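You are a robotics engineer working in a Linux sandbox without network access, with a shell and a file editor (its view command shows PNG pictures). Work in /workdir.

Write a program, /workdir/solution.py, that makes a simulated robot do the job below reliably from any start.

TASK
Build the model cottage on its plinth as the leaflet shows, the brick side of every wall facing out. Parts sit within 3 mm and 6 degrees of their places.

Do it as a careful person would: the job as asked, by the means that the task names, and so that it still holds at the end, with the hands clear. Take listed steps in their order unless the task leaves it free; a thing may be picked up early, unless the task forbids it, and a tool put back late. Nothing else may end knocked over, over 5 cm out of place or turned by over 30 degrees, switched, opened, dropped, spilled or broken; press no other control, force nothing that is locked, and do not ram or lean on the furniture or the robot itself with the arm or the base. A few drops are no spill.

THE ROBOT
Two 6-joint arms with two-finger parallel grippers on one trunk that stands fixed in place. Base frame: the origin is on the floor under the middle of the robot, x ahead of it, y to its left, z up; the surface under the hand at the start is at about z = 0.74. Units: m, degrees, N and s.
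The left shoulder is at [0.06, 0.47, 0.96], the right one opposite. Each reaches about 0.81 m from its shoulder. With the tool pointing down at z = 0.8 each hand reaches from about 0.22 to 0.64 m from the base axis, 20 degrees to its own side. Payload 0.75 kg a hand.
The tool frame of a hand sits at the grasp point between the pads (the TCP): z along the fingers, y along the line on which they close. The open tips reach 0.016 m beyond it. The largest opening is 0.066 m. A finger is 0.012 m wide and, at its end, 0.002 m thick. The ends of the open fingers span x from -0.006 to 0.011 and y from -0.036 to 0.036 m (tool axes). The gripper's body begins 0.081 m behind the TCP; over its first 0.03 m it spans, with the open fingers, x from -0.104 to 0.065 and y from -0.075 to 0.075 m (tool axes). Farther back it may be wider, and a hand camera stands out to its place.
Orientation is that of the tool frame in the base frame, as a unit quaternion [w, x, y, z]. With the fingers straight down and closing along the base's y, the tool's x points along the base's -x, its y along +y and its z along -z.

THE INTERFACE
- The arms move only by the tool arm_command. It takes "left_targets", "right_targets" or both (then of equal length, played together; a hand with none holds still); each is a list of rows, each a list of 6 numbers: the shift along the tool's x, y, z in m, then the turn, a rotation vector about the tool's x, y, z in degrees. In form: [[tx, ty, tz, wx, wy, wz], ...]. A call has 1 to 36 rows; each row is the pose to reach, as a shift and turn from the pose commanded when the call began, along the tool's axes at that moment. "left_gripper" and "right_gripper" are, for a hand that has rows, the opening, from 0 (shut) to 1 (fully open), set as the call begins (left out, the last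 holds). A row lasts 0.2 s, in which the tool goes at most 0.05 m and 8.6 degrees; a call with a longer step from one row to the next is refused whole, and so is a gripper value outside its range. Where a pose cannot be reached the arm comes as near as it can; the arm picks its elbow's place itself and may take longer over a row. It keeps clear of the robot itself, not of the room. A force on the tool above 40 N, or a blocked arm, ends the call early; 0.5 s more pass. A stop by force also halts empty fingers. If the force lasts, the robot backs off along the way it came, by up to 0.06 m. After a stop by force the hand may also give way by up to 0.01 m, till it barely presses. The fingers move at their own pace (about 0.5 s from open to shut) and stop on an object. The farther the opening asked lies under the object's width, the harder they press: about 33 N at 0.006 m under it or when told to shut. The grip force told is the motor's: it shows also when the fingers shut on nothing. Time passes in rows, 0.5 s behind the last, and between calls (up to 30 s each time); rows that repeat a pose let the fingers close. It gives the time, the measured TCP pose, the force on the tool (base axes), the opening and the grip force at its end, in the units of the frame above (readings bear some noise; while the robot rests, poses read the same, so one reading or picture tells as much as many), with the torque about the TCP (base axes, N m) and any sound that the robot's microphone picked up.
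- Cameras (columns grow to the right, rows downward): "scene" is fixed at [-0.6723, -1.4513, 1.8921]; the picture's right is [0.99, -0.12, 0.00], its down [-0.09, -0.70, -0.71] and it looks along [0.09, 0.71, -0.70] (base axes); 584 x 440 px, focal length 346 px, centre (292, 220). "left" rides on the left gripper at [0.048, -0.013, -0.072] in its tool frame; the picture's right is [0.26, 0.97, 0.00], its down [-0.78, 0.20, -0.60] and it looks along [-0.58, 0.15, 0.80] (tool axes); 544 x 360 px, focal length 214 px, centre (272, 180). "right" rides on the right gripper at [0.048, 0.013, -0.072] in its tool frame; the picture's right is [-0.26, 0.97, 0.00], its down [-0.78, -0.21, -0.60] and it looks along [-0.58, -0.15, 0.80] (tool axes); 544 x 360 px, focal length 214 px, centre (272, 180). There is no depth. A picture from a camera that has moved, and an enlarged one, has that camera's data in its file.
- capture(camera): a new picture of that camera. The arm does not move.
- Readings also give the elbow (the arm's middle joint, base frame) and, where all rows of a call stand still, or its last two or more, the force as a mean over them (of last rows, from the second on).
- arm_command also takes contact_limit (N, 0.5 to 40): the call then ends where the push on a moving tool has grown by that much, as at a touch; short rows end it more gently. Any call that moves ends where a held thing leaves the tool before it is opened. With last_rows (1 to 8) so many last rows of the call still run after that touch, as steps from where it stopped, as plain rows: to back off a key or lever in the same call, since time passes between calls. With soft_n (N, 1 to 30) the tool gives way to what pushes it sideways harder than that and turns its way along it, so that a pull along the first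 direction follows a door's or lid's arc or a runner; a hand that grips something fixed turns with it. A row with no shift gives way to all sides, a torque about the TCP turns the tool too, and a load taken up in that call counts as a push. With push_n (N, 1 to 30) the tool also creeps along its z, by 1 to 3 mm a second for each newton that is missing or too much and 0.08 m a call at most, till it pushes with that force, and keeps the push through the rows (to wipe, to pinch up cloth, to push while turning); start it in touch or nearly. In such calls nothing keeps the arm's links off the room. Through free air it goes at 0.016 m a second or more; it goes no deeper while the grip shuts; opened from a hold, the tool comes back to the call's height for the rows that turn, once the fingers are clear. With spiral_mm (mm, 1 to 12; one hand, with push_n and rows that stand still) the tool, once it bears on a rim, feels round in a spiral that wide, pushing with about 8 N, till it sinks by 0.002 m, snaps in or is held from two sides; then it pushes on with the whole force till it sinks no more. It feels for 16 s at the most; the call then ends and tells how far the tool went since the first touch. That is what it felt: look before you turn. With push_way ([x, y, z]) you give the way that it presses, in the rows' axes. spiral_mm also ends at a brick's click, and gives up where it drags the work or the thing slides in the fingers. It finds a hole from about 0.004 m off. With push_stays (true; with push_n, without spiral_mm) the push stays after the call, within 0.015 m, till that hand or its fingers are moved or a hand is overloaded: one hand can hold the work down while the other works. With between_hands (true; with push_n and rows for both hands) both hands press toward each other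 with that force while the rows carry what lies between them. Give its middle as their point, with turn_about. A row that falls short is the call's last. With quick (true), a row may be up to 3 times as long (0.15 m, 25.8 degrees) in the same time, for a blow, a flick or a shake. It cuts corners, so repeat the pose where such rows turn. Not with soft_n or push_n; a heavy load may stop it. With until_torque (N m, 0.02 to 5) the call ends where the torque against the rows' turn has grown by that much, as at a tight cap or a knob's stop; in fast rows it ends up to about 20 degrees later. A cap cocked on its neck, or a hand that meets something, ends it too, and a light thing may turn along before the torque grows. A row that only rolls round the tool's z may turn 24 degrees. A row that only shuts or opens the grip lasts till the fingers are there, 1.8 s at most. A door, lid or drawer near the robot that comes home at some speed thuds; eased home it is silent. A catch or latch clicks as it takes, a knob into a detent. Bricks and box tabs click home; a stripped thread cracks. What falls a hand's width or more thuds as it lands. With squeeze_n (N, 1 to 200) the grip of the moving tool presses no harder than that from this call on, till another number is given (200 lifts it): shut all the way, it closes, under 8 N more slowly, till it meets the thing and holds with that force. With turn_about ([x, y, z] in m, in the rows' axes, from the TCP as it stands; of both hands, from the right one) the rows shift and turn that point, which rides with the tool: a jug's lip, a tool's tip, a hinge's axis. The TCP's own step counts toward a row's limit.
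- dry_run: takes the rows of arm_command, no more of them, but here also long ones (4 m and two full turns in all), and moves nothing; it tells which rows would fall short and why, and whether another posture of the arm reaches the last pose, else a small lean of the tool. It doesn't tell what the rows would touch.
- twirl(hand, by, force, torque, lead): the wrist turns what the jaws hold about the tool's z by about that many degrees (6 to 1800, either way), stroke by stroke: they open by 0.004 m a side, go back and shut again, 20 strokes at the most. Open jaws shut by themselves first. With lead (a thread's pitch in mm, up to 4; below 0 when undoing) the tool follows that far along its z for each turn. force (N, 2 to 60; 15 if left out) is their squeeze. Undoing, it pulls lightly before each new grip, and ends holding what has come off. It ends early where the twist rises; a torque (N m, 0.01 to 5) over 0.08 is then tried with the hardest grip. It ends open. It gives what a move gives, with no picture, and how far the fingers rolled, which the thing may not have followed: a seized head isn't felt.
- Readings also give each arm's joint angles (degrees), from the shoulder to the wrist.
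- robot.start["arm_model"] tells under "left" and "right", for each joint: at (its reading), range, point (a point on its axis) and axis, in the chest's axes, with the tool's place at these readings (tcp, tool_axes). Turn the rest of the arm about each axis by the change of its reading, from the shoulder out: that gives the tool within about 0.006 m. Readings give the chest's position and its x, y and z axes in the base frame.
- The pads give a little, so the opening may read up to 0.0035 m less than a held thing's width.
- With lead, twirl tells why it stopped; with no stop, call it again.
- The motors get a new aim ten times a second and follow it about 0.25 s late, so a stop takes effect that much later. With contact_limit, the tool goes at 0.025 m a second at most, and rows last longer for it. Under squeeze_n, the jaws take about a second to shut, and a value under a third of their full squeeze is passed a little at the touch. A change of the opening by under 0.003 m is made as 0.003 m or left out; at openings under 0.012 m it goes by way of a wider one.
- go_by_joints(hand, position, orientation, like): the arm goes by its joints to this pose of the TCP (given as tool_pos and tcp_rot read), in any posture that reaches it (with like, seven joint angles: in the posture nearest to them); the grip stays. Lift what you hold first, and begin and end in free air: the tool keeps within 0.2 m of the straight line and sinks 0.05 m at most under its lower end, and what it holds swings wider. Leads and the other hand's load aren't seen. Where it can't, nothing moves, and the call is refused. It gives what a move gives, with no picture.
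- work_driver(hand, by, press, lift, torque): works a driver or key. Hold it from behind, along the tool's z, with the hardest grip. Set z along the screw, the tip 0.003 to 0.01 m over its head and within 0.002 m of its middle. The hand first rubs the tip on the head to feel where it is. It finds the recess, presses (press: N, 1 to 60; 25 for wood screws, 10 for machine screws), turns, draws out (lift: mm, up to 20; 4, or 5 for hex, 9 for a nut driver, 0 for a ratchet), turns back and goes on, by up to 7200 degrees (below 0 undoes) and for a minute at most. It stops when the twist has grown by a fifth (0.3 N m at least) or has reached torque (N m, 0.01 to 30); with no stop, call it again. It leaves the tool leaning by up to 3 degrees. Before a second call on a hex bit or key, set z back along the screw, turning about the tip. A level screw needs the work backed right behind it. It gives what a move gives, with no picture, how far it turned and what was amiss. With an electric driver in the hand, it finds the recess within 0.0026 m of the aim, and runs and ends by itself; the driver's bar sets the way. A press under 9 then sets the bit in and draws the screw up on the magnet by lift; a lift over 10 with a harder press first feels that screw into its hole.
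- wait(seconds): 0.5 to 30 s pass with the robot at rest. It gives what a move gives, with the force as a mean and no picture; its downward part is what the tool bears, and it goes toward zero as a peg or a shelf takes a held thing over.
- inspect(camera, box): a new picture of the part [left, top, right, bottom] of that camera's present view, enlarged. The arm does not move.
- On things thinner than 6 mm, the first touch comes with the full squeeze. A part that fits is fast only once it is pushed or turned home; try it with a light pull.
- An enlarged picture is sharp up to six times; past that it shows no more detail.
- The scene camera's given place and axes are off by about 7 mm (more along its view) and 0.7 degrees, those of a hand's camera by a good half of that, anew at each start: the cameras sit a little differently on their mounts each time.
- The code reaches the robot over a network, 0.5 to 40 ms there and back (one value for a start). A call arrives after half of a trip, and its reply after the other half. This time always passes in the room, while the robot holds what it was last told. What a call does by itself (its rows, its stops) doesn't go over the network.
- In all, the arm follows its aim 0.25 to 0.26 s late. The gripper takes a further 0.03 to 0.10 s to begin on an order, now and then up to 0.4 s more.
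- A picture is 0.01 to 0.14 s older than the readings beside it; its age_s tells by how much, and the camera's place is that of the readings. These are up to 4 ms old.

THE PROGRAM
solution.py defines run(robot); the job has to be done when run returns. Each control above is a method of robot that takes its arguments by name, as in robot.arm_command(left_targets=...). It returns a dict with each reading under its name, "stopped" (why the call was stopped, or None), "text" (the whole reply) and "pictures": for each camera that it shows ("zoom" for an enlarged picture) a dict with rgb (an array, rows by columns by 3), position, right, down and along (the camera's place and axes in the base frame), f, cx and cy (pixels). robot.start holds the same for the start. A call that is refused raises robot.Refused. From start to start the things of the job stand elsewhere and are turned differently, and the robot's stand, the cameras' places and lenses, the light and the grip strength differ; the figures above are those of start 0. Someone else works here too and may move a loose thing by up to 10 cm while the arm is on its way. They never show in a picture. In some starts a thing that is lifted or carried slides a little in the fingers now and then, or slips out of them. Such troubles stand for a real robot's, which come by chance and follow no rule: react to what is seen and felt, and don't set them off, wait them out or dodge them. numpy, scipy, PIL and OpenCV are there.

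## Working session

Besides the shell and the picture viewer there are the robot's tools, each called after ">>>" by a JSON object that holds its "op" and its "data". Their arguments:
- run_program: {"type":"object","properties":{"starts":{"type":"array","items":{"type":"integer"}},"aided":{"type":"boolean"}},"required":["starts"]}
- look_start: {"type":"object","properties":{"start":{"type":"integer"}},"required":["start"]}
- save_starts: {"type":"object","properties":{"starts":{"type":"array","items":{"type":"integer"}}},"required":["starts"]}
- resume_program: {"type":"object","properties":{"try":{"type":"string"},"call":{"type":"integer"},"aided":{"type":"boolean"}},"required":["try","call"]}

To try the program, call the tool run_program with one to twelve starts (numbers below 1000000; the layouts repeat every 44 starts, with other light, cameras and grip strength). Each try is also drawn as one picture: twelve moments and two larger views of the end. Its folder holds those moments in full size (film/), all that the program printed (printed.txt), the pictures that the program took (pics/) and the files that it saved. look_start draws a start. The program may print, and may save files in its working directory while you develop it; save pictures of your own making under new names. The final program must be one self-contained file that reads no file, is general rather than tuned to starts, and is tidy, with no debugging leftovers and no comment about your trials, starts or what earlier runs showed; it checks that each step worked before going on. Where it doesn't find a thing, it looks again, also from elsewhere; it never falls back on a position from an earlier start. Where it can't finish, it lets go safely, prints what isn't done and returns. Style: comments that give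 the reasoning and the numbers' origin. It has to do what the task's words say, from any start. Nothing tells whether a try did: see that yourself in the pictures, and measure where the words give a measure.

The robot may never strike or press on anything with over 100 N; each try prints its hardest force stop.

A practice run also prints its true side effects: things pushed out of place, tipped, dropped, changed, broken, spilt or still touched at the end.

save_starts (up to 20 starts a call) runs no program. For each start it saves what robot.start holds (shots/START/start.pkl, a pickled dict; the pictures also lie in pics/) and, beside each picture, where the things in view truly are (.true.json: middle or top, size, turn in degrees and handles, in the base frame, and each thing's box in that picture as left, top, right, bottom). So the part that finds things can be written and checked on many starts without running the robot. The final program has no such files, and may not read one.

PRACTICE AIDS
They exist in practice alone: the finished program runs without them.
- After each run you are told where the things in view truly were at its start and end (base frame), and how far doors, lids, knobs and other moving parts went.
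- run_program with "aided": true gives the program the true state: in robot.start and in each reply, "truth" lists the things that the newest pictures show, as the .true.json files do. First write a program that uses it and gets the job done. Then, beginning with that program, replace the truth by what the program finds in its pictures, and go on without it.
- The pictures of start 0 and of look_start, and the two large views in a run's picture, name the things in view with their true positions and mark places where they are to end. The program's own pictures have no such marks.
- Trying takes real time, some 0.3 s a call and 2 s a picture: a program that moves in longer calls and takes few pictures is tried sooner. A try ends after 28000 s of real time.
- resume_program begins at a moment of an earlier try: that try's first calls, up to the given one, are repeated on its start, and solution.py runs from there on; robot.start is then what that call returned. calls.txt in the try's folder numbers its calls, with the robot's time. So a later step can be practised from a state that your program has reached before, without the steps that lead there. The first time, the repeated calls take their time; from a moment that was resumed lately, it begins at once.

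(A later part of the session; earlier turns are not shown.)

```bash
cd /workdir; cat src/l_build.py src/m_main.py; cat dev/make.py; cat dev/cp.py; ls dev
```

```text
from k_survey import *  # DEV

# ----------------------------------------------------------------------------
# Taking, handing over and building in
# ----------------------------------------------------------------------------
STACK_TOP = np.array([*STACK_SOCKET, 153]) * MM


def close_on(room, side, name, grasp, sides, slack, landmarks=()):
    """From before a thing: measures it, goes to it and shuts the fingers."""
    arm, width = room.arms[side], part_of(name).width
    for _ in range(3):
        if not look(room, sides, name, slack, landmarks):
            raise Trouble(f"the {name} is not where it was")
        tool = room.pose_of(name) @ grasp
        distance, angle = apart(arm.tool, tool @ BACK)
        if distance < 9 * MM and angle < 5 * DEG:
            break
        room.slide(side, tool @ BACK)
    for _ in range(2):      # a short correction scatters more than a new approach does
        room.slide(side, tool @ pose(0.55 * BACK[:3, 3]))
        room.feel(side, tool, stride=0.008)
        note("close", name, change_to(tool, arm.tool) / spread(1, 1), arm.force)  # DEV
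        if apart(arm.tool, tool)[0] < 3 * MM:
            break
    else:
        raise Trouble(f"the {side} hand met something on its way to the {name}")
    opening = arm.width
    arm.grip(0)
    if not -3.5 * MM < arm.width - width < 1.5 * MM:     # the pads give by up to 3.5 mm
        found = arm.width
        arm.grip(opening)
        raise Trouble(f"the {side} hand shut to {found / MM:.1f} mm, which is not the {name}")
    room.held[side], room.widths[side] = (name, inv(grasp)), arm.width


def pick(room, name, side, grasp):
    arm, tool, lift = room.arms[side], room.places[name] @ grasp, lift_height(room, name)
    arm.grip(approach_costs(room, side, tool[None], room.bodies((), [name]), part_of(name).width)[1][0])
    room.go(side, inverse(side, tool @ BACK))
    close_on(room, side, name, grasp, [side], LOOSE_SLACK, neighbours(room, middle_of(room, name), [name]))
    take_away(room, name)
    if room.feel(side, shifted(arm.tool, EZ * lift)):
        raise Trouble(f"the {name} is caught")
    note("lifted", name, arm.width, arm.force)  # DEV


def hand_over(room, name, giver, take):
    taker, opening = OTHER[giver], part_of(name).width + TIGHT + 3 * MM
    posture = meeting(room, name, giver, inv(room.held[giver][1]), take)
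    if posture is None:
        raise Trouble(f"the hands cannot meet with the {name}")
    room.go(giver, posture)
    room.arms[taker].grip(opening)
    room.go(taker, inverse(taker, room.pose_of(name) @ take @ BACK))
    close_on(room, taker, name, take, SIDES, GRIP_SLACK)
    note("both hold", room.arms[giver].force, room.arms[taker].force)  # DEV
    room.arms[giver].grip(opening)
    del room.held[giver]
    room.slide(giver, room.arms[giver].tool @ BACK)
    room.check_load(taker)


def let_go(room, side, base=None):
    """Opens the fingers as far as there is room, and draws them back."""
    arm, name = room.arms[side], room.held[side][0]
    T = room.pose_of(name)
    arm.grip(approach_costs(room, side, arm.tool[None], room.bodies((), [name]), part_of(name).width)[1][0])
    del room.held[side]
    put(room, name, T, base)
    room.slide(side, arm.tool @ BACK, touching=True)


def insert(room, name, side, site):
    """Builds in the part that a hand holds, while the other hand's camera watches."""
    arm, part, lean = room.arms[side], part_of(name), np.zeros(3)
    # The roof and the pot go over the stack, which stands loosely: they are aimed at its top
    # as it is seen, and not pressed on it.
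    anchor = "stack" if name in ("roof", "pot") else "plinth"

    def placing():
        return [x[0] for x in place_costs(room, name, room.places["plinth"] @ site, side, inv(room.held[side][1])[None])]

    def target(height):
        return shifted(room.places["plinth"] @ site, EZ * height + lean)

    def tool(height):
        return target(height) @ inv(room.held[side][1])

    def press(height):
        """Whether the part goes down to so high over its seat. The arm is soft: each millimetre
        that it falls short presses with one or two newtons."""
        room.feel(side, tool(height))
        for size in (1, 2, None) if anchor == "plinth" else (None,):
            note("  press", size, round(height / MM), change_to(tool(height), arm.tool) / spread(1, 1), arm.force)  # DEV
            if arm.tool[2, 3] - tool(height)[2, 3] < 2.5 * MM:
                return True
            if size:
                arm.jiggle(room.line(side, [tool(height)])[-1], size)
                room.check_load(side)
        return False

    _, turn, short = placing()
    site = site @ turn
    room.go(side, inverse(side, tool(part.entry + HOVER)))
    way = inverse(side, np.array([tool(part.entry + HOVER), tool(part.entry), tool(short), tool(short) @ BACK]))
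    way = [("unknown", shape, T) for q in way for _, shape, T in room.links(side, q, part.width + ROOMY)]
    point = apply(target(part.entry), EZ * part.shape.corners[:, 2].min())
    point = point if anchor == "plinth" else apply(room.places["plinth"], STACK_TOP)
    entering = part.entry - np.array([8] if anchor == "plinth" else [5, 9.5]) * MM
    for attempt in range(8):
        fit = observe(room, side, name, GRIP_SLACK, anchor, point, way, move=attempt % 3 == 0)
        if not fit:
            raise Trouble(f"the {name} is not seen in the hand")
        if anchor == "stack":
            top = apply(fit.poses["stack"], STACK_TOP * EZ) - apply(fit.poses["plinth"], STACK_TOP)
            lean = top * [1, 1, 0]
        distance, angle = apart(room.pose_of(name), target(part.entry + HOVER))
        note("hover", name, "lean", lean / MM, change_to(target(part.entry + HOVER), room.pose_of(name)) / spread(1, 1))  # DEV
        if not np.isfinite(placing()[0]):
            raise Trouble(f"the {name} has shifted in the hand")
        # The arm's errors change with its posture, so a long correction is looked at again.
        if distance < 9 * MM and angle < 3 * DEG:
            room.slide(side, tool(part.entry + 4 * MM))
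            if all(map(press, entering)):
                break
            room.slide(side, shifted(arm.tool, EZ * (tool(part.entry + HOVER) - arm.tool)[2, 3]), touching=True)
        else:
            room.slide(side, tool(part.entry + HOVER))
    else:
        raise Trouble(f"the {name} does not go into its place")
    short = placing()[2]
    all(map(press, np.arange(short - 0.5 * MM, entering[-1] - 2 * MM, 0.022)[::-1]))
    note("seat", short, change_to(tool(short), arm.tool) / spread(1, 1), arm.force)  # DEV
    left = room.pose_of(name)[2, 3] - target(0)[2, 3]
    let_go(room, side, "plinth")
    # A part that was let go short of its seat may have stuck anywhere on its way down.
    room.places[name] = target(0)
    guesses = [target(height) for height in np.arange(0, max(left, 0) + 4 * MM, 6 * MM)]
    if not observe(room, side, name, spread(2, 1.5), anchor, apply(target(0), part.shape.middle), move=False, guesses=guesses):
        raise Trouble(f"the {name} is not seen in its place")
    if not judge(room, name, room.places[name], [site], 0.75):
        raise Trouble(f"the {name} does not sit right")


def build(room, names, sites):
    """Fills the first of some sites with one of some like parts."""
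    name, series = plan(room, names, sites)
    note("plan", name, [(s, (apply(g, PAD) / MM).round(), g[:3, 2]) for s, g in series])  # DEV
    if not room.held:
        pick(room, name, *series[0])
    for (giver, _), (_, take) in zip(series, series[1:]):
        hand_over(room, name, giver, take)
    checkpoint(room, "holding " + name)  # DEV
    insert(room, name, series[-1][0], sites[0])
from l_build import *  # DEV

# ----------------------------------------------------------------------------
# The job, and getting over troubles
# ----------------------------------------------------------------------------


def draw_back(room):
    """Takes the hands out of whatever they are close to: empty fingers backward, a load straight up."""
    for side in sorted(SIDES, key=lambda side: side in room.held):
        arm = room.arms[side]
        for _ in range(4):
            if room.gaps(side, arm.q[None], room.bodies([OTHER[side]]), load=room.load(side))[0] > 0.015:
                break
            with contextlib.suppress(Trouble):
                room.feel(side, shifted(arm.tool, 0.03 * EZ) if side in room.held else arm.tool @ pose(-0.03 * EZ))


def remeasure_grip(room, side):
    """Shows a held part to the other hand, high over the kit. It may have swung about the pads,
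    or have been taken for a lookalike."""
    name, grasp = room.held[side]
    if not any(room.visit(side, q, 0.03) for q in meeting_postures(side)[:5]):
        return
    views, T, shape = [], room.pose_of(name), room.shapes[name]
    scope = apply(T, shape.middle) + box_corners(*[(-shape.bounds.radius, shape.bounds.radius)] * 3)
    for _ in range(3):
        eyes = [(view.tool @ view.mount)[:3, 3] for view in views]
        watch(room, OTHER[side], [(*skin(room, name), 1.0)], room.bodies([side]), eyes)
        views.append(room.arms[OTHER[side]].picture(scope).kept())
    views.append(room.arms[side].picture(scope))
    swings = [pose(PAD, rot(EY * angle * DEG)) @ pose(-PAD) for angle in range(-90, 91, 15)]
    guesses = [room.arms[side].tool @ swing @ grasp for swing in swings] + list(T @ lookalikes(shape)[1:])
    fit = recognise(room, views, name, 2 * GRIP_SLACK, (), guesses)
    if fit:
        adopt(room, fit, name)


def set_down(room, side):
    """Lowers a held part on to a free spot of the table, on its broadest side that the hand allows, and lets go."""
    name, grasp = room.held[side]
    shape, n, others = room.shapes[name], 3000, room.bodies(())
    turns = Rotation.create_group("O").as_matrix()[RANDOM.integers(24, size=n)]
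    T = pose(RANDOM.uniform((0.26, -0.6, 0), (0.6, 0.6, 0), (n, 3)), about(2, RANDOM.uniform(0, 7, n)) @ turns)
    heights = T[:, 2, :3] @ shape.corners.T
    T[:, 2, 3] = TABLE - heights.min(1)
    tools = T @ inv(grasp)
    costs = approach_costs(room, side, tools, others, part_of(name).width)[0] + 30 * np.ptp(heights, axis=1)
    free = clearance(solids_of([(name, shape, T)]), solids_of(real(others)), 0.03) > 0.02
    on_table = T[:, 0, 3] > room.places["outskirts"][0, 3] - 0.18 + shape.bounds.radius
    for k in cheapest(np.where(free & on_table, costs, np.inf), 20):
        above = inverse(side, shifted(tools[k], 0.04 * EZ))
        if allowed(above) and room.visit(side, above):
            room.feel(side, shifted(tools[k], -3 * MM * EZ))
            let_go(room, side)
            return
    raise Trouble(f"there is no place to put the {name} down")


def recover(room):
    """After a trouble nothing is taken on trust."""
    draw_back(room)
    for side in list(room.held):
        remeasure_grip(room, side)
    review(room, BASES)


def work(room):
    """Goes on from wherever things stand, till the cottage is built and has been looked over."""
    while True:
        find_lost(room)
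        steps = [[name for name in names if name not in room.built] for names, _ in STEPS]
        names = next((names for names in steps if names), None)
        if names:
            checkpoint(room, "before " + names[0])  # DEV
            for side in [side for side in room.held if room.held[side][0] not in names]:
                set_down(room, side)
            build(room, names, free_sites(room, names[0]))
            room.setbacks = 0
        else:
            review(room, ["plinth"])
            if len(room.built) == len(NAMES):
                return


def finish(room):
    """Leaves the hands empty and clear, and says how far the job has got."""
    for side in list(room.held):
        with contextlib.suppress(Trouble, room.robot.Refused):
            draw_back(room)
            set_down(room, side)
    with contextlib.suppress(Trouble, room.robot.Refused):
        draw_back(room)
        room.go_home()
    missing = [name for name in NAMES if name not in room.built]
    print("Not built in: " + ", ".join(missing) + "." if missing else "The cottage is built.")


def run(robot):
    room = Room(robot)
    room = dev_start(robot, globals())  # DEV
    for attempt in range(20):
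        try:
            if "leaflet" not in room.places:
                survey(room)
            elif attempt:
                recover(room)
            work(room)
            break
        except (Trouble, robot.Refused) as trouble:
            print(f"Trouble: {trouble}.")
            note("TROUBLE", trouble); checkpoint(room, "trouble")  # DEV
            room.setbacks += 1
            if room.setbacks > 5:
                break
    finish(room)
"""concatenates src into solution.py; 'dev' keeps the logging"""
import sys,glob,re
dev='dev' in sys.argv
out=[]
for f in sorted(glob.glob('/workdir/src/?_*.py')):
    pass
order='a_geometry b_shape c_kit c_robot d_fit e_kinematics f_arm g_plinth h_room i_plan j_look j_search k_survey l_build m_main'.split()
for n in order:
    L=open(f'/workdir/src/{n}.py').read().split('\n')
    L=[l for l in L if not(l.endswith('# DEV') and (l.startswith('from ') or not dev))]
    out.append('\n'.join(L).strip('\n'))
head=open('/workdir/src/head.txt').read()
if dev: head+="import sys; sys.path[:0]=['/workdir/dev','/workdir/src']\nfrom devlog import *\n"
open(sys.argv[2] if len(sys.argv)>2 else '/workdir/solution.py','w').write(head+'\n\n\n'.join(out)+'\n')
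from mock import *
import m_main
from m_main import *
def load_cp(path,start=0):
    room=restore(Mock(start%44),path,vars(m_main))
    for side,arm in room.arms.items():
        def follow(path,stride=.03,touching=False,arm=arm,**kw):
            arm.reading=np.array(path[-1])-arm.offsets; arm.guess_aim()
        arm.follow=follow
    return room
__pycache__
base.py
cp.py
devlog.py
ed.py
fitset.pkl
fs.py
fs2.py
fs3.py
lf.py
log.txt
make.py
mkset.py
mock.py
mont.py
plinth_tex.png
r1.py
r2.py
sol_build_dev.py
sv.py
sv2.py
t1.py
t10.py
t11.py
t12.py
t13.py
t14.py
t15.py
t16.py
t17.py
t18.py
t19.py
t2.py
t20.py
t21.py
t22.py
t23.py
t24.py
t25.py
t26.py
t27.py
t28.py
t29.py
t3.py
t30.py
t31.py
t32.py
t33.py
t34.py
t35.py
t36.py
t37.py
t38.py
t39.py
t4.py
t40.py
t41.py
t42.py
t43.py
t5.py
t6.py
t7.py
t8.py
t9.py
truth.py
u1.py
util.py
world.py
```

```bash
cd /workdir; cat dev/devlog.py dev/mock.py dev/ed.py dev/t22.py dev/truth.py; ls runs | tail -20; ls shots | head -60
```

```text
"""development logging"""
import os, time, pickle, numpy as np, cv2
np.set_printoptions(precision=2,suppress=True,linewidth=200,legacy='1.25')
COUNT=[0]; T0=time.time()
def note(*a):
    with open('log.txt','a') as f: print(f'[{time.time()-T0:4.0f} {time.process_time():4.0f}]',*a,file=f)
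def note_fit(room,fit,name):
    from util import draw, change_to, spread
    COUNT[0]+=1; k=COUNT[0]
    note(f'  fit{k}',name,[(str(v.frame)[0],round(fit.support(name,v.frame)[0],2),fit.support(name,v.frame)[1]) for v in fit.views],
         {n[:7]:round(fit.support(n)[0],2) for n in fit.traced if n!=name},'moved',change_to(room.pose_of(name),fit.poses[name])/spread(1,1))
    os.makedirs('fits',exist_ok=True)
    cv2.imwrite(f'fits/{k:03d}.jpg',np.hstack([draw(fit,v,gain=1.3) if v.rgb.shape[:2]==(360,544) else cv2.resize(draw(fit,v,gain=1.3),(544,360)) for v in fit.views]))
def note_move(arm,path,touching,stopped):
    from util import change_to, spread
    from e_kinematics import forward
    with open('moves.txt','a') as f:
        print(f'[{time.time()-T0:4.0f}]',arm.side[0],len(path),'T' if touching else '-',change_to(forward(arm.side,path[-1]),forward(arm.side,arm.q))/spread(1,1),arm.force,round(arm.width*1000,1),stopped or '',file=f)
class Counted:
    """counts the calls, for checkpoints"""
    def __init__(s,robot,n=0): s.__dict__.update(robot=robot,n=n)
    def __getattr__(s,k):
        v=getattr(s.robot,k)
        if k in('start','Refused'): return v
        def call(**kw):
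            s.n+=1; r=v(**kw)
            if r.get('stopped') or 'heard' in r['text'] or 'ound' in r['text']: note('REPLY',s.n,[l for l in r['text'].split('\n') if not l.startswith(('left','right','chest','t:'))])
            return r
        return call
def checkpoint(room,label):
    if not isinstance(room.robot,Counted): return
    os.makedirs('cp',exist_ok=True); note('checkpoint',room.robot.n,label)
    d={k:v for k,v in room.__dict__.items() if k not in('robot','arms','shapes')}
    pickle.dump((d,{s:{k:v for k,v in a.__dict__.items() if k!='robot'} for s,a in room.arms.items()},list(room.shapes)),open(f'cp/{room.robot.n}.pkl','wb'))
def restore(robot,path,G):
    d,arms,names=pickle.load(open(path,'rb')); room=G['Room'].__new__(G['Room']); room.__dict__.update(d); room.robot=robot; room.arms={}
    for s,a in arms.items():
        room.arms[s]=arm=G['Arm'].__new__(G['Arm']); arm.__dict__.update(a); arm.robot=robot
    room.shapes={n:G['SURROUNDINGS'] if n=='surroundings' else G['OUTSKIRTS'] if n=='outskirts' else G['SHAPES'][G['kind_of'](n)] for n in names if n!='unknown'}
    return room
def note_views(fit):
    from util import draw
    from mont import mont
    COUNT[0]+=1; os.makedirs('fits',exist_ok=True); note('  views',COUNT[0])
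    mont([draw(fit,v,gain=1.2) for v in fit.views],3,f'fits/{COUNT[0]:03d}.jpg')
def dev_start(robot,G):
    if not robot.start.get('t'): return G['Room'](Counted(robot))
    path=open('/workdir/dev/resume.txt').read().strip()
    return restore(Counted(robot,int(path.split('/')[-1][:-4])),path,G)
"""a robot without physics or pictures, for trying the planning offline"""
from world import *
class Refused(Exception): pass
class Mock:
    Refused=Refused
    def __init__(s,i):
        s.start=pickle.load(open(f'/workdir/shots/{i}/start.pkl','rb')); s.calls=0; s.rows=0
def mock_room(i):
    room=Room(Mock(i)); P,S=true_places(i); room.places.update(P); room.shapes.update(S)
    for side,arm in room.arms.items():
        def follow(path,stride=.03,touching=False,arm=arm,**kw):
            arm.robot.rows+=len(arm.aims(path,stride)); arm.robot.calls+=1; arm.reading=np.array(path[-1]); arm.guess_aim()
        arm.follow=follow
    return room
def sub(p,a,b):
    p='/workdir/src/'+p; s=open(p).read(); assert s.count(a)>=1,(p,a); open(p,'w').write(s.replace(a,b))
def cut(p,a,b,new):
    p='/workdir/src/'+p; s=open(p).read(); i=s.index(a); j=s.index(b,i) if b else len(s); open(p,'w').write(s[:i]+new+s[j:])
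from mock import *
from i_plan import *
from j_look import put

for i in map(int,sys.argv[1:]):
    room=mock_room(i); room.bases={n:"wall board" for n in room.places if n in NAMES and "pier" not in n}; line=f'{i:2d} '; t0=time.time()
    for names,sites in STEPS:
        names=[n for n in names if n in room.places]; sites=list(sites)[:len(names)]
        while names:
            T=room.places['plinth']@sites[0]
            try: n,series=plan(room,names,sites)
            except Trouble:
                n=names[0]; G=PARTS[kind_of(n)].grasps[0]
                line+=f"{n[:4]}:FAIL({pick_costs(room,n).min():.0f},{min(place_costs(room,n,T,s,G)[0].min() for s in SIDES):.0f}) "
            else:
                side,g=series[-1]; c,turn,sh=(x[0] for x in place_costs(room,n,T,side,g[None])); T=T@turn; tilt=np.arccos(-(T@g)[2,2].clip(-1,1))/DEG
                line+=f"{n[:2]}:{''.join(s[0] for s,_ in series).upper()}{tilt:.0f}{'^%d'%(sh*1e3) if sh else ''}{'/%.0f'%c if c>2.5 else ''} "
            room.places[n]=T; names.remove(n); sites.pop(0)
    print(line,f'{time.time()-t0:.0f}s',flush=True)
import json,glob,numpy as np
def things(i):
    out={}
    for f in sorted(glob.glob(f'/workdir/shots/{i}/pics/*.true.json')):
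        for t in json.load(open(f))['things']: out[(t['name'],tuple(t['centre']))]=t
    d={}
    for t in out.values(): d.setdefault(t['name'],[]).append(t)
    return d
if __name__=='__main__':
    np.set_printoptions(precision=3,suppress=True,linewidth=170)
    A={}
    for i in range(44):
        d=things(i); w=d.get('wall parts board')
        if not w: print(i,'no wall board'); continue
        for n,ts in d.items():
            for t in ts: A.setdefault(n,[]).append(np.r_[np.array(t['centre'])-[*w[0]['centre'][:2],0],t['size'],t['yaw'],t['tilt']])
    for n,a in A.items(): a=np.array(a); print(n,len(a),'\n   ',a.min(0),'\n   ',a.max(0))
    print([ (i,len(things(i).get('corner pier',[]))) for i in range(44) if len(things(i).get('corner pier',[]))<4])
    print(np.array([things(i)['wall parts board'][0]['centre'][:2] for i in range(44) if 'wall parts board' in things(i)]).T)
023_start0
023_start13
023_start23
023_start30
024_start0
024_start13
024_start23
024_start30
025_start16
025_start18
025_start24
025_start34
025_start39
025_start40
025_start41
025_start6
026_start13
026_start30
026_start40
026_start6
0
1
10
11
12
13
14
15
16
17
18
19
2
20
21
22
23
24
25
26
27
28
29
3
30
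31
32
33
34
35
36
37
38
39
4
40
41
42
43
44
45
5
6
7
8
9
```

```bash
cd /workdir; grep -n "" runs/026_start30/log.txt | sed -n 1,400p | cut -c1-200 | tail -120
```

```text
223:[1127  179] judge stack True [ 0.24  0.19 -2.23 -1.03  0.02  0.69]
224:[1128  180]   fit50 pier 1 [('1', 0.64, 32), ('1', 0.57, 84), ('1', 0.62, 99), ('1', 0.58, 129)] {'plinth': 0.67} moved [ 0.02  0.04  1.98 -1.01  0.42  0.35]
225:[1128  180] judge pier 1 True [ 0.02  0.03  1.94 -1.04  0.4   0.41]
226:[1129  181]   fit51 pier 2 [('1', 0.64, 70), ('1', 0.63, 79), ('1', 0.66, 73), ('1', 0.71, 65)] {'plinth': 0.66} moved [ 0.48  0.44  2.07 -0.71  0.49  0.22]
227:[1129  181] judge pier 2 True [ 0.49  0.44  2.04 -0.79  0.49  0.24]
228:[1130  182]   fit52 pier 3 [('1', 0.63, 102), ('1', 0.7, 74), ('1', 0.61, 75), ('1', 0.74, 46)] {'plinth': 0.66} moved [-0.94  0.23 -1.31 -0.64 -0.41  0.59]
229:[1130  182] judge pier 3 True [-0.93  0.22 -1.34 -0.68 -0.37  0.62]
230:[1131  183]   fit53 pier 4 [('1', 0.66, 42), ('1', 0.0, 0), ('1', 0.66, 97), ('1', 0.0, 0)] {'plinth': 0.67} moved [ 1.25  0.15 -0.49 -0.3   1.04 -1.09]
231:[1131  183] judge pier 4 True [ 1.25  0.15 -0.52 -0.37  1.05 -1.04]
232:[1132  184]   fit54 first gable [('1', 0.62, 250), ('1', 0.51, 65), ('1', 0.8, 84), ('1', 0.81, 88)] {'plinth': 0.67} moved [ 0.6  -0.11  0.05 -1.16  1.17  1.24]
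233:[1132  184] judge first gable True [ 0.61 -0.12  0.01 -1.16  1.19  1.28]
234:[1133  185]   fit55 second gable [('1', 0.59, 37), ('1', 0.72, 38), ('1', 0.69, 61), ('1', 0.71, 99)] {'plinth': 0.67} moved [-0.37 -0.12  0.51 -0.18 -0.73  0.75]
235:[1133  185] judge second gable True [-0.36 -0.13  0.49 -0.27 -0.79  0.77]
236:[1134  186]   fit56 doorway wall [('1', 0.42, 40), ('1', 0.35, 103), ('1', 0.32, 108), ('1', 0.4, 40)] {'plinth': 0.66} moved [-1.25  4.28  0.46  2.14  1.54 -4.67]
237:[1175  188]   fit57 wall board [('1', 0.5, 250), ('1', 0.51, 250), ('1', 0.54, 250), ('1', 0.57, 250)] {'weather': 0.71} moved [-0.01  0.    0.14 -0.21 -0.5   0.01]
238:[1176  188]   fit58 weathered wall [('1', 0.7, 68), ('1', 0.76, 57), ('1', 0.7, 68), ('1', 0.72, 98)] {'wall bo': 0.54} moved [-0.19  1.13  0.16 -1.41 -0.97  0.93]
239:[1203  190]   fit59 roof board [('1', 0.68, 124), ('1', 0.69, 115), ('1', 0.64, 100), ('1', 0.7, 131)] {'roof': 0.68, 'lamp po': 0.67, 'pot': 0.64} moved [ 0.01  0.01  0.07  0.55 -0.54  0.01]
240:[1204  191]   fit60 roof [('1', 0.66, 234), ('1', 0.66, 250), ('1', 0.67, 157), ('1', 0.68, 224)] {'roof bo': 0.68} moved [-0.09 -0.2  -0.03  0.32  0.16  0.6 ]
241:[1205  192]   fit61 lamp post [('1', 0.65, 54), ('1', 0.68, 74), ('1', 0.67, 51), ('1', 0.71, 33)] {'roof bo': 0.68} moved [-0.45 -0.05 -0.01  0.13 -0.38 -0.24]
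242:[1205  192]   fit62 pot [('1', 0.68, 70), ('1', 0.66, 72), ('1', 0.65, 67), ('1', 0.61, 71)] {'roof bo': 0.68} moved [ 0.62 -0.58  0.07  0.28  0.27  0.63]
243:[1255  207]   likeliest doorway wall [ 0.34 -0.03  0.76] ['0.76/965/407', '0.41/949/222', '0.17/924/-195', '0.16/1416/-316']
244:[1255  207]   views 63
245:[1282  210]   likeliest doorway wall [ 0.33 -0.03  0.76] ['0.80/498/235', '0.34/465/51', '0.17/685/-149', '0.31/750/-166']
246:[1282  210]   views 64
247:[1282  210] judge doorway wall False [-43.67 -82.84 -84.16 -67.83 -37.39  -5.4 ]
248:[1282  210] checkpoint 378 before door
249:[1282  210] TROUBLE no arm can both take the door and build it in
250:[1282  210] checkpoint 378 trouble
251:[1318  217]   fit65 plinth [('1', 0.67, 123), ('1', 0.7, 248), ('1', 0.73, 216), ('1', 0.7, 249)] {'door': 0.7, 'stack': 0.56, 'pier 1': 0.6, 'pier 2': 0.61, 'pier 3': 0.64, 'pier 4': 0.63, 'first
252:[1319  218]   fit66 door [('1', 0.0, 0), ('1', 0.76, 66), ('1', 0.69, 165), ('1', 0.68, 83)] {'plinth': 0.71} moved [-0.43  0.9   0.65 -0.67 -0.24 -0.82]
253:[1321  220]   fit67 stack [('1', 0.63, 250), ('1', 0.62, 250), ('1', 0.55, 250), ('1', 0.45, 191)] {'plinth': 0.71} moved [ 0.32  0.13 -0.03 -0.93  0.32  0.28]
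254:[1321  220] judge stack True [ 0.32  0.13 -0.04 -0.92  0.4   0.31]
255:[1322  221]   fit68 pier 1 [('1', 0.7, 161), ('1', 0.52, 77), ('1', 0.5, 64), ('1', 0.57, 115)] {'plinth': 0.71} moved [-0.31  0.57 -0.32 -1.1   0.15 -0.05]
256:[1322  221] judge pier 1 True [-0.31  0.58 -0.32 -1.22  0.15 -0.07]
257:[1323  222]   fit69 pier 2 [('1', 0.69, 63), ('1', 0.57, 138), ('1', 0.62, 204), ('1', 0.62, 65)] {'plinth': 0.71} moved [ 1.1   0.49  0.18 -1.1   1.42  0.19]
258:[1323  222] judge pier 2 True [ 1.11  0.48  0.18 -1.17  1.3   0.16]
259:[1324  223]   fit70 pier 3 [('1', 0.58, 132), ('1', 0.66, 88), ('1', 0.64, 166), ('1', 0.68, 112)] {'plinth': 0.71} moved [-0.12 -0.15 -0.03 -0.45  0.44  0.1 ]
260:[1324  223] judge pier 3 True [-0.11 -0.16  0.   -0.63  0.55  0.13]
261:[1325  224]   fit71 pier 4 [('1', 0.57, 151), ('1', 0.67, 88), ('1', 0.67, 84), ('1', 0.81, 29)] {'plinth': 0.72} moved [ 0.64  0.47 -1.49 -1.16  0.21 -0.33]
262:[1325  224] judge pier 4 True [ 0.65  0.47 -1.49 -1.2   0.12 -0.31]
263:[1326  225]   fit72 first gable [('1', 0.65, 250), ('1', 0.71, 96), ('1', 0.8, 40), ('1', 0.72, 84)] {'plinth': 0.71} moved [ 0.34 -0.12 -0.05 -0.95  1.34  0.61]
264:[1326  225] judge first gable True [ 0.34 -0.11 -0.06 -0.9   1.22  0.58]
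265:[1327  226]   fit73 second gable [('1', 0.75, 47), ('1', 0.77, 18), ('1', 0.72, 45), ('1', 0.7, 78)] {'plinth': 0.72} moved [-0.02  0.13  0.23 -0.59 -0.16 -0.  ]
266:[1327  226] judge second gable True [-0.02  0.13  0.22 -0.68 -0.25 -0.01]
267:[1328  227]   fit74 doorway wall [('1', 0.79, 74), ('1', 0.69, 102), ('1', 0.8, 60), ('1', 0.75, 171)] {'plinth': 0.72} moved [ 0.03  0.48  0.02  0.74  0.48 -2.15]
268:[1370  228]   fit75 wall board [('1', 0.52, 250), ('1', 0.52, 241), ('1', 0.55, 250), ('1', 0.49, 250)] {'weather': 0.71} moved [-0.03  0.01  0.09  0.58  0.8   0.01]
269:[1371  229]   fit76 weathered wall [('1', 0.66, 55), ('1', 0.77, 79), ('1', 0.74, 98), ('1', 0.68, 74)] {'wall bo': 0.53} moved [ 0.01 -1.22 -0.36  1.27 -0.04 -0.37]
270:[1403  232]   fit77 roof board [('1', 0.7, 131), ('1', 0.63, 125), ('1', 0.63, 136), ('1', 0.62, 131)] {'roof': 0.67, 'lamp po': 0.65, 'pot': 0.61} moved [ 0.01  0.01  0.13  0.54 -0.17 -0.01]
271:[1404  233]   fit78 roof [('1', 0.65, 234), ('1', 0.7, 239), ('1', 0.69, 178), ('1', 0.67, 237)] {'roof bo': 0.64} moved [ 0.05  0.12  0.02 -0.29 -0.41  0.2 ]
272:[1405  233]   fit79 lamp post [('1', 0.68, 54), ('1', 0.71, 46), ('1', 0.63, 57), ('1', 0.6, 37)] {'roof bo': 0.65} moved [ 0.3  -0.13  0.01 -0.02  0.12  0.02]
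273:[1406  234]   fit80 pot [('1', 0.67, 74), ('1', 0.69, 65), ('1', 0.51, 74), ('1', 0.66, 74)] {'roof bo': 0.65} moved [-0.13  1.49 -0.02 -0.33 -0.23  0.23]
274:[1406  234] checkpoint 410 before door
275:[1406  234] TROUBLE no arm can both take the door and build it in
276:[1406  234] checkpoint 410 trouble
277:[1446  241]   fit81 plinth [('1', 0.61, 188), ('1', 0.74, 250), ('1', 0.74, 218), ('1', 0.69, 250)] {'door': 0.72, 'stack': 0.59, 'pier 1': 0.59, 'pier 2': 0.57, 'pier 3': 0.57, 'pier 4': 0.63, 'f
278:[1447  242]   fit82 door [('1', 0.65, 7), ('1', 0.75, 165), ('1', 0.68, 165), ('1', 0.73, 83)] {'plinth': 0.7} moved [-0.31 -0.04 -0.78 -0.01 -0.35  0.54]
279:[1448  243]   fit83 stack [('1', 0.63, 250), ('1', 0.5, 156), ('1', 0.59, 250), ('1', 0.64, 111)] {'plinth': 0.71} moved [ 0.1   0.04  0.52 -0.52 -0.19  0.28]
280:[1448  243] judge stack True [ 0.1   0.03  0.52 -0.55 -0.28  0.27]
281:[1449  244]   fit84 pier 1 [('1', 0.61, 155), ('1', 0.54, 81), ('1', 0.58, 96), ('1', 0.68, 101)] {'plinth': 0.7} moved [-0.14  0.06  0.14 -0.92  0.55  0.41]
282:[1449  244] judge pier 1 True [-0.14  0.05  0.14 -1.14  0.46  0.37]
283:[1450  245]   fit85 pier 2 [('1', 0.56, 130), ('1', 0.52, 220), ('1', 0.58, 176), ('1', 0.75, 92)] {'plinth': 0.7} moved [ 0.04 -0.29 -2.51 -0.48 -0.3   0.27]
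284:[1450  245] judge pier 2 True [ 0.05 -0.29 -2.53 -0.55 -0.3   0.26]
285:[1451  246]   fit86 pier 3 [('1', 0.62, 110), ('1', 0.47, 174), ('1', 0.59, 231), ('1', 0.69, 127)] {'plinth': 0.7} moved [-0.44  0.06 -0.15 -0.45  0.09 -0.01]
286:[1451  246] judge pier 3 True [-0.44  0.04 -0.13 -0.84  0.01 -0.06]
287:[1452  247]   fit87 pier 4 [('1', 0.62, 150), ('1', 0.0, 0), ('1', 0.63, 86), ('1', 0.67, 71)] {'plinth': 0.7} moved [ 0.73  0.61  0.06 -0.92  0.98  0.07]
288:[1452  247] judge pier 4 True [ 0.72  0.61  0.06 -1.25  0.79  0.07]
289:[1453  248]   fit88 first gable [('1', 0.63, 250), ('1', 0.72, 47), ('1', 0.81, 57), ('1', 0.78, 89)] {'plinth': 0.7} moved [ 0.36 -0.3  -0.19 -0.96  1.07  0.35]
290:[1453  248] judge first gable True [ 0.36 -0.29 -0.22 -1.    1.    0.3 ]
291:[1454  249]   fit89 second gable [('1', 0.7, 41), ('1', 0.82, 28), ('1', 0.75, 44), ('1', 0.71, 59)] {'plinth': 0.7} moved [-0.11 -0.03  0.54 -0.36 -0.21  0.26]
292:[1454  249] judge second gable True [-0.11 -0.04  0.54 -0.53 -0.33  0.21]
293:[1455  249]   fit90 doorway wall [('1', 0.78, 117), ('1', 0.65, 84), ('1', 0.72, 58), ('1', 0.75, 158)] {'plinth': 0.71} moved [ 0.13 -0.27 -0.08 -0.23  0.11 -0.07]
294:[1484  251]   fit91 wall board [('1', 0.55, 250), ('1', 0.57, 250), ('1', 0.5, 250), ('1', 0.6, 250)] {'weather': 0.7} moved [-0.03  0.   -0.22 -0.26  0.78 -0.03]
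295:[1484  251]   fit92 weathered wall [('1', 0.79, 61), ('1', 0.68, 151), ('1', 0.65, 59), ('1', 0.71, 78)] {'wall bo': 0.56} moved [ 0.06 -0.33 -0.02  0.79  0.61  0.36]
296:[1507  254]   fit93 roof board [('1', 0.68, 99), ('1', 0.63, 105), ('1', 0.66, 111), ('1', 0.63, 133)] {'roof': 0.66, 'lamp po': 0.67, 'pot': 0.62} moved [ 0.02  0.02 -0.02  0.05 -0.66  0.02]
297:[1508  255]   fit94 roof [('1', 0.66, 250), ('1', 0.61, 231), ('1', 0.67, 250), ('1', 0.7, 220)] {'roof bo': 0.65} moved [ 0.05 -0.21 -0.05 -0.04 -0.04  0.25]
298:[1509  255]   fit95 lamp post [('1', 0.66, 71), ('1', 0.68, 59), ('1', 0.66, 49), ('1', 0.69, 52)] {'roof bo': 0.66} moved [-0.27  0.02  0.02  0.07 -0.13  0.1 ]
299:[1509  256]   fit96 pot [('1', 0.68, 73), ('1', 0.58, 82), ('1', 0.55, 73), ('1', 0.68, 65)] {'roof bo': 0.66} moved [-0.37 -1.72  0.13  0.41  0.03 -0.25]
300:[1509  256] checkpoint 439 before door
301:[1510  256] TROUBLE no arm can both take the door and build it in
302:[1510  256] checkpoint 439 trouble
303:[1546  263]   fit97 plinth [('1', 0.64, 202), ('1', 0.72, 238), ('1', 0.6, 211), ('1', 0.74, 227)] {'door': 0.71, 'stack': 0.54, 'pier 1': 0.54, 'pier 2': 0.53, 'pier 3': 0.59, 'pier 4': 0.59, 'fi
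304:[1547  264]   fit98 door [('1', 0.74, 60), ('1', 0.75, 165), ('1', 0.64, 44), ('1', 0.69, 143)] {'plinth': 0.68} moved [-0.19 -0.15 -0.47 -0.03 -0.01  0.21]
305:[1549  265]   fit99 stack [('1', 0.58, 230), ('1', 0.5, 168), ('1', 0.63, 145), ('1', 0.49, 250)] {'plinth': 0.69} moved [ 0.16  0.07 -0.71 -0.4  -0.03  0.58]
306:[1549  265] judge stack True [ 0.15  0.06 -0.72 -0.5   0.03  0.57]
307:[1550  266]   fit100 pier 1 [('1', 0.49, 38), ('1', 0.59, 116), ('1', 0.54, 92), ('1', 0.49, 97)] {'plinth': 0.69} moved [-0.11 -0.54 -1.31 -0.7   0.31  0.74]
308:[1550  266] judge pier 1 True [-0.12 -0.54 -1.3  -0.79  0.38  0.78]
309:[1551  267]   fit101 pier 2 [('1', 0.56, 131), ('1', 0.53, 212), ('1', 0.47, 145), ('1', 0.61, 72)] {'plinth': 0.69} moved [ 0.69 -0.02 -0.36 -0.38  0.52  0.21]
310:[1551  267] judge pier 2 True [ 0.68 -0.04 -0.38 -0.43  0.51  0.24]
311:[1552  268]   fit102 pier 3 [('1', 0.64, 82), ('1', 0.47, 154), ('1', 0.67, 108), ('1', 0.63, 136)] {'plinth': 0.69} moved [-0.5  -0.04 -1.68 -0.68  0.07  0.03]
312:[1552  268] judge pier 3 True [-0.51 -0.06 -1.66 -0.77  0.26  0.05]
313:[1553  269]   fit103 pier 4 [('1', 0.68, 129), ('1', 0.0, 0), ('1', 0.47, 141), ('1', 0.65, 98)] {'plinth': 0.69} moved [ 0.51 -0.23 -1.44 -0.39  0.34  0.6 ]
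314:[1553  269] judge pier 4 True [ 0.5  -0.24 -1.45 -0.42  0.32  0.67]
315:[1554  270]   fit104 first gable [('1', 0.73, 93), ('1', 0.67, 47), ('1', 0.67, 65), ('1', 0.77, 88)] {'plinth': 0.7} moved [ 0.04 -0.08  0.01 -1.31  0.42  0.96]
316:[1554  271] judge first gable True [ 0.03 -0.08 -0.01 -1.3   0.45  0.99]
317:[1555  272]   fit105 second gable [('1', 0.71, 55), ('1', 0.77, 39), ('1', 0.49, 250), ('1', 0.65, 61)] {'plinth': 0.69} moved [-0.43  0.35  0.67 -0.69 -0.82  0.87]
318:[1555  272] judge second gable True [-0.44  0.33  0.64 -0.77 -0.71  0.92]
319:[1556  272]   fit106 doorway wall [('1', 0.74, 159), ('1', 0.67, 100), ('1', 0.81, 146), ('1', 0.8, 80)] {'plinth': 0.69} moved [ 0.15  0.21 -0.06  0.19  0.06  0.15]
320:[1579  273] REPLY 455 ['the left forearm leant on something, up to 33 N', 'stops so far: 1', 'stopped in row 14 (left hand): the arm was blocked (forearm on something outside); the commanded pose 
321:[1579  273] TROUBLE the left arm was stopped: stopped in row 14 (left hand): the arm was blocked (forearm on something outside); the commanded pose is now the measured one
322:[1579  273] checkpoint 455 trouble
323:[1610  279]   fit107 plinth [('1', 0.68, 206), ('1', 0.73, 250), ('1', 0.68, 250), ('1', 0.65, 183)] {'door': 0.71, 'stack': 0.55, 'pier 1': 0.58, 'pier 2': 0.56, 'pier 3': 0.61, 'pier 4': 0.57, '
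324:[1611  280]   fit108 door [('1', 0.66, 69), ('1', 0.75, 165), ('1', 0.75, 83), ('1', 0.65, 70)] {'plinth': 0.7} moved [ 0.08  0.42  0.62 -0.04  0.2  -0.34]
325:[1612  281]   fit109 stack [('1', 0.62, 236), ('1', 0.54, 250), ('1', 0.52, 122), ('1', 0.53, 158)] {'plinth': 0.69} moved [-0.06 -0.08 -2.95 -0.88 -0.45  0.69]
326:[1612  281] judge stack True [-0.06 -0.08 -2.97 -0.83 -0.47  0.69]
327:[1613  282]   fit110 pier 1 [('1', 0.58, 78), ('1', 0.67, 99), ('1', 0.61, 99), ('1', 0.57, 89)] {'plinth': 0.69} moved [-0.37 -0.72 -2.75  0.29  0.13 -0.01]
328:[1613  282] judge pier 1 True [-0.38 -0.71 -2.76  0.37  0.04 -0.  ]
329:[1614  283]   fit111 pier 2 [('1', 0.59, 123), ('1', 0.51, 163), ('1', 0.8, 86), ('1', 0.44, 163)] {'plinth': 0.69} moved [-0.06 -0.13 -0.33 -0.34 -0.16  0.15]
330:[1614  283] judge pier 2 True [-0.06 -0.13 -0.37 -0.33 -0.23  0.19]
331:[1615  284]   fit112 pier 3 [('1', 0.56, 70), ('1', 0.47, 174), ('1', 0.71, 127), ('1', 0.68, 112)] {'plinth': 0.69} moved [ 0.16  0.12 -0.42 -0.88  0.9   0.15]
332:[1615  284] judge pier 3 True [ 0.15  0.12 -0.4  -0.85  0.95  0.16]
333:[1616  285]   fit113 pier 4 [('1', 0.63, 113), ('1', 0.0, 0), ('1', 0.63, 74), ('1', 0.48, 146)] {'plinth': 0.7} moved [-0.13 -0.91 -1.74 -0.07 -0.29  0.42]
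334:[1616  285] judge pier 4 True [-0.13 -0.92 -1.73  0.03 -0.27  0.45]
335:[1617  286]   fit114 first gable [('1', 0.72, 94), ('1', 0.73, 45), ('1', 0.75, 87), ('1', 0.77, 59)] {'plinth': 0.7} moved [ 0.11 -0.24 -0.02 -1.08  0.88  0.3 ]
336:[1617  286] judge first gable True [ 0.11 -0.23 -0.03 -0.96  0.84  0.31]
337:[1618  287]   fit115 second gable [('1', 0.62, 47), ('1', 0.0, 0), ('1', 0.67, 60), ('1', 0.51, 250)] {'plinth': 0.7} moved [-0.62 -0.02  0.25 -0.38 -0.81  0.83]
338:[1618  287] judge second gable True [-0.63 -0.02  0.21 -0.29 -0.92  0.88]
339:[1619  288]   fit116 doorway wall [('1', 0.72, 168), ('1', 0.65, 67), ('1', 0.75, 142), ('1', 0.8, 150)] {'plinth': 0.7} moved [-0.11 -0.06  0.21  0.72 -0.29 -0.27]
340:[1635  288] REPLY 467 ['the left forearm leant on something, up to 43 N', 'hardest press of base, trunk or arm so far: 34 N', 'stops so far: 2', 'stopped in row 14 (left hand): the arm was blocked
341:[1635  288] TROUBLE the left arm was stopped: stopped in row 14 (left hand): the arm was blocked (forearm on something outside); the commanded pose is now the measured one
342:[1635  288] checkpoint 467 trouble
```

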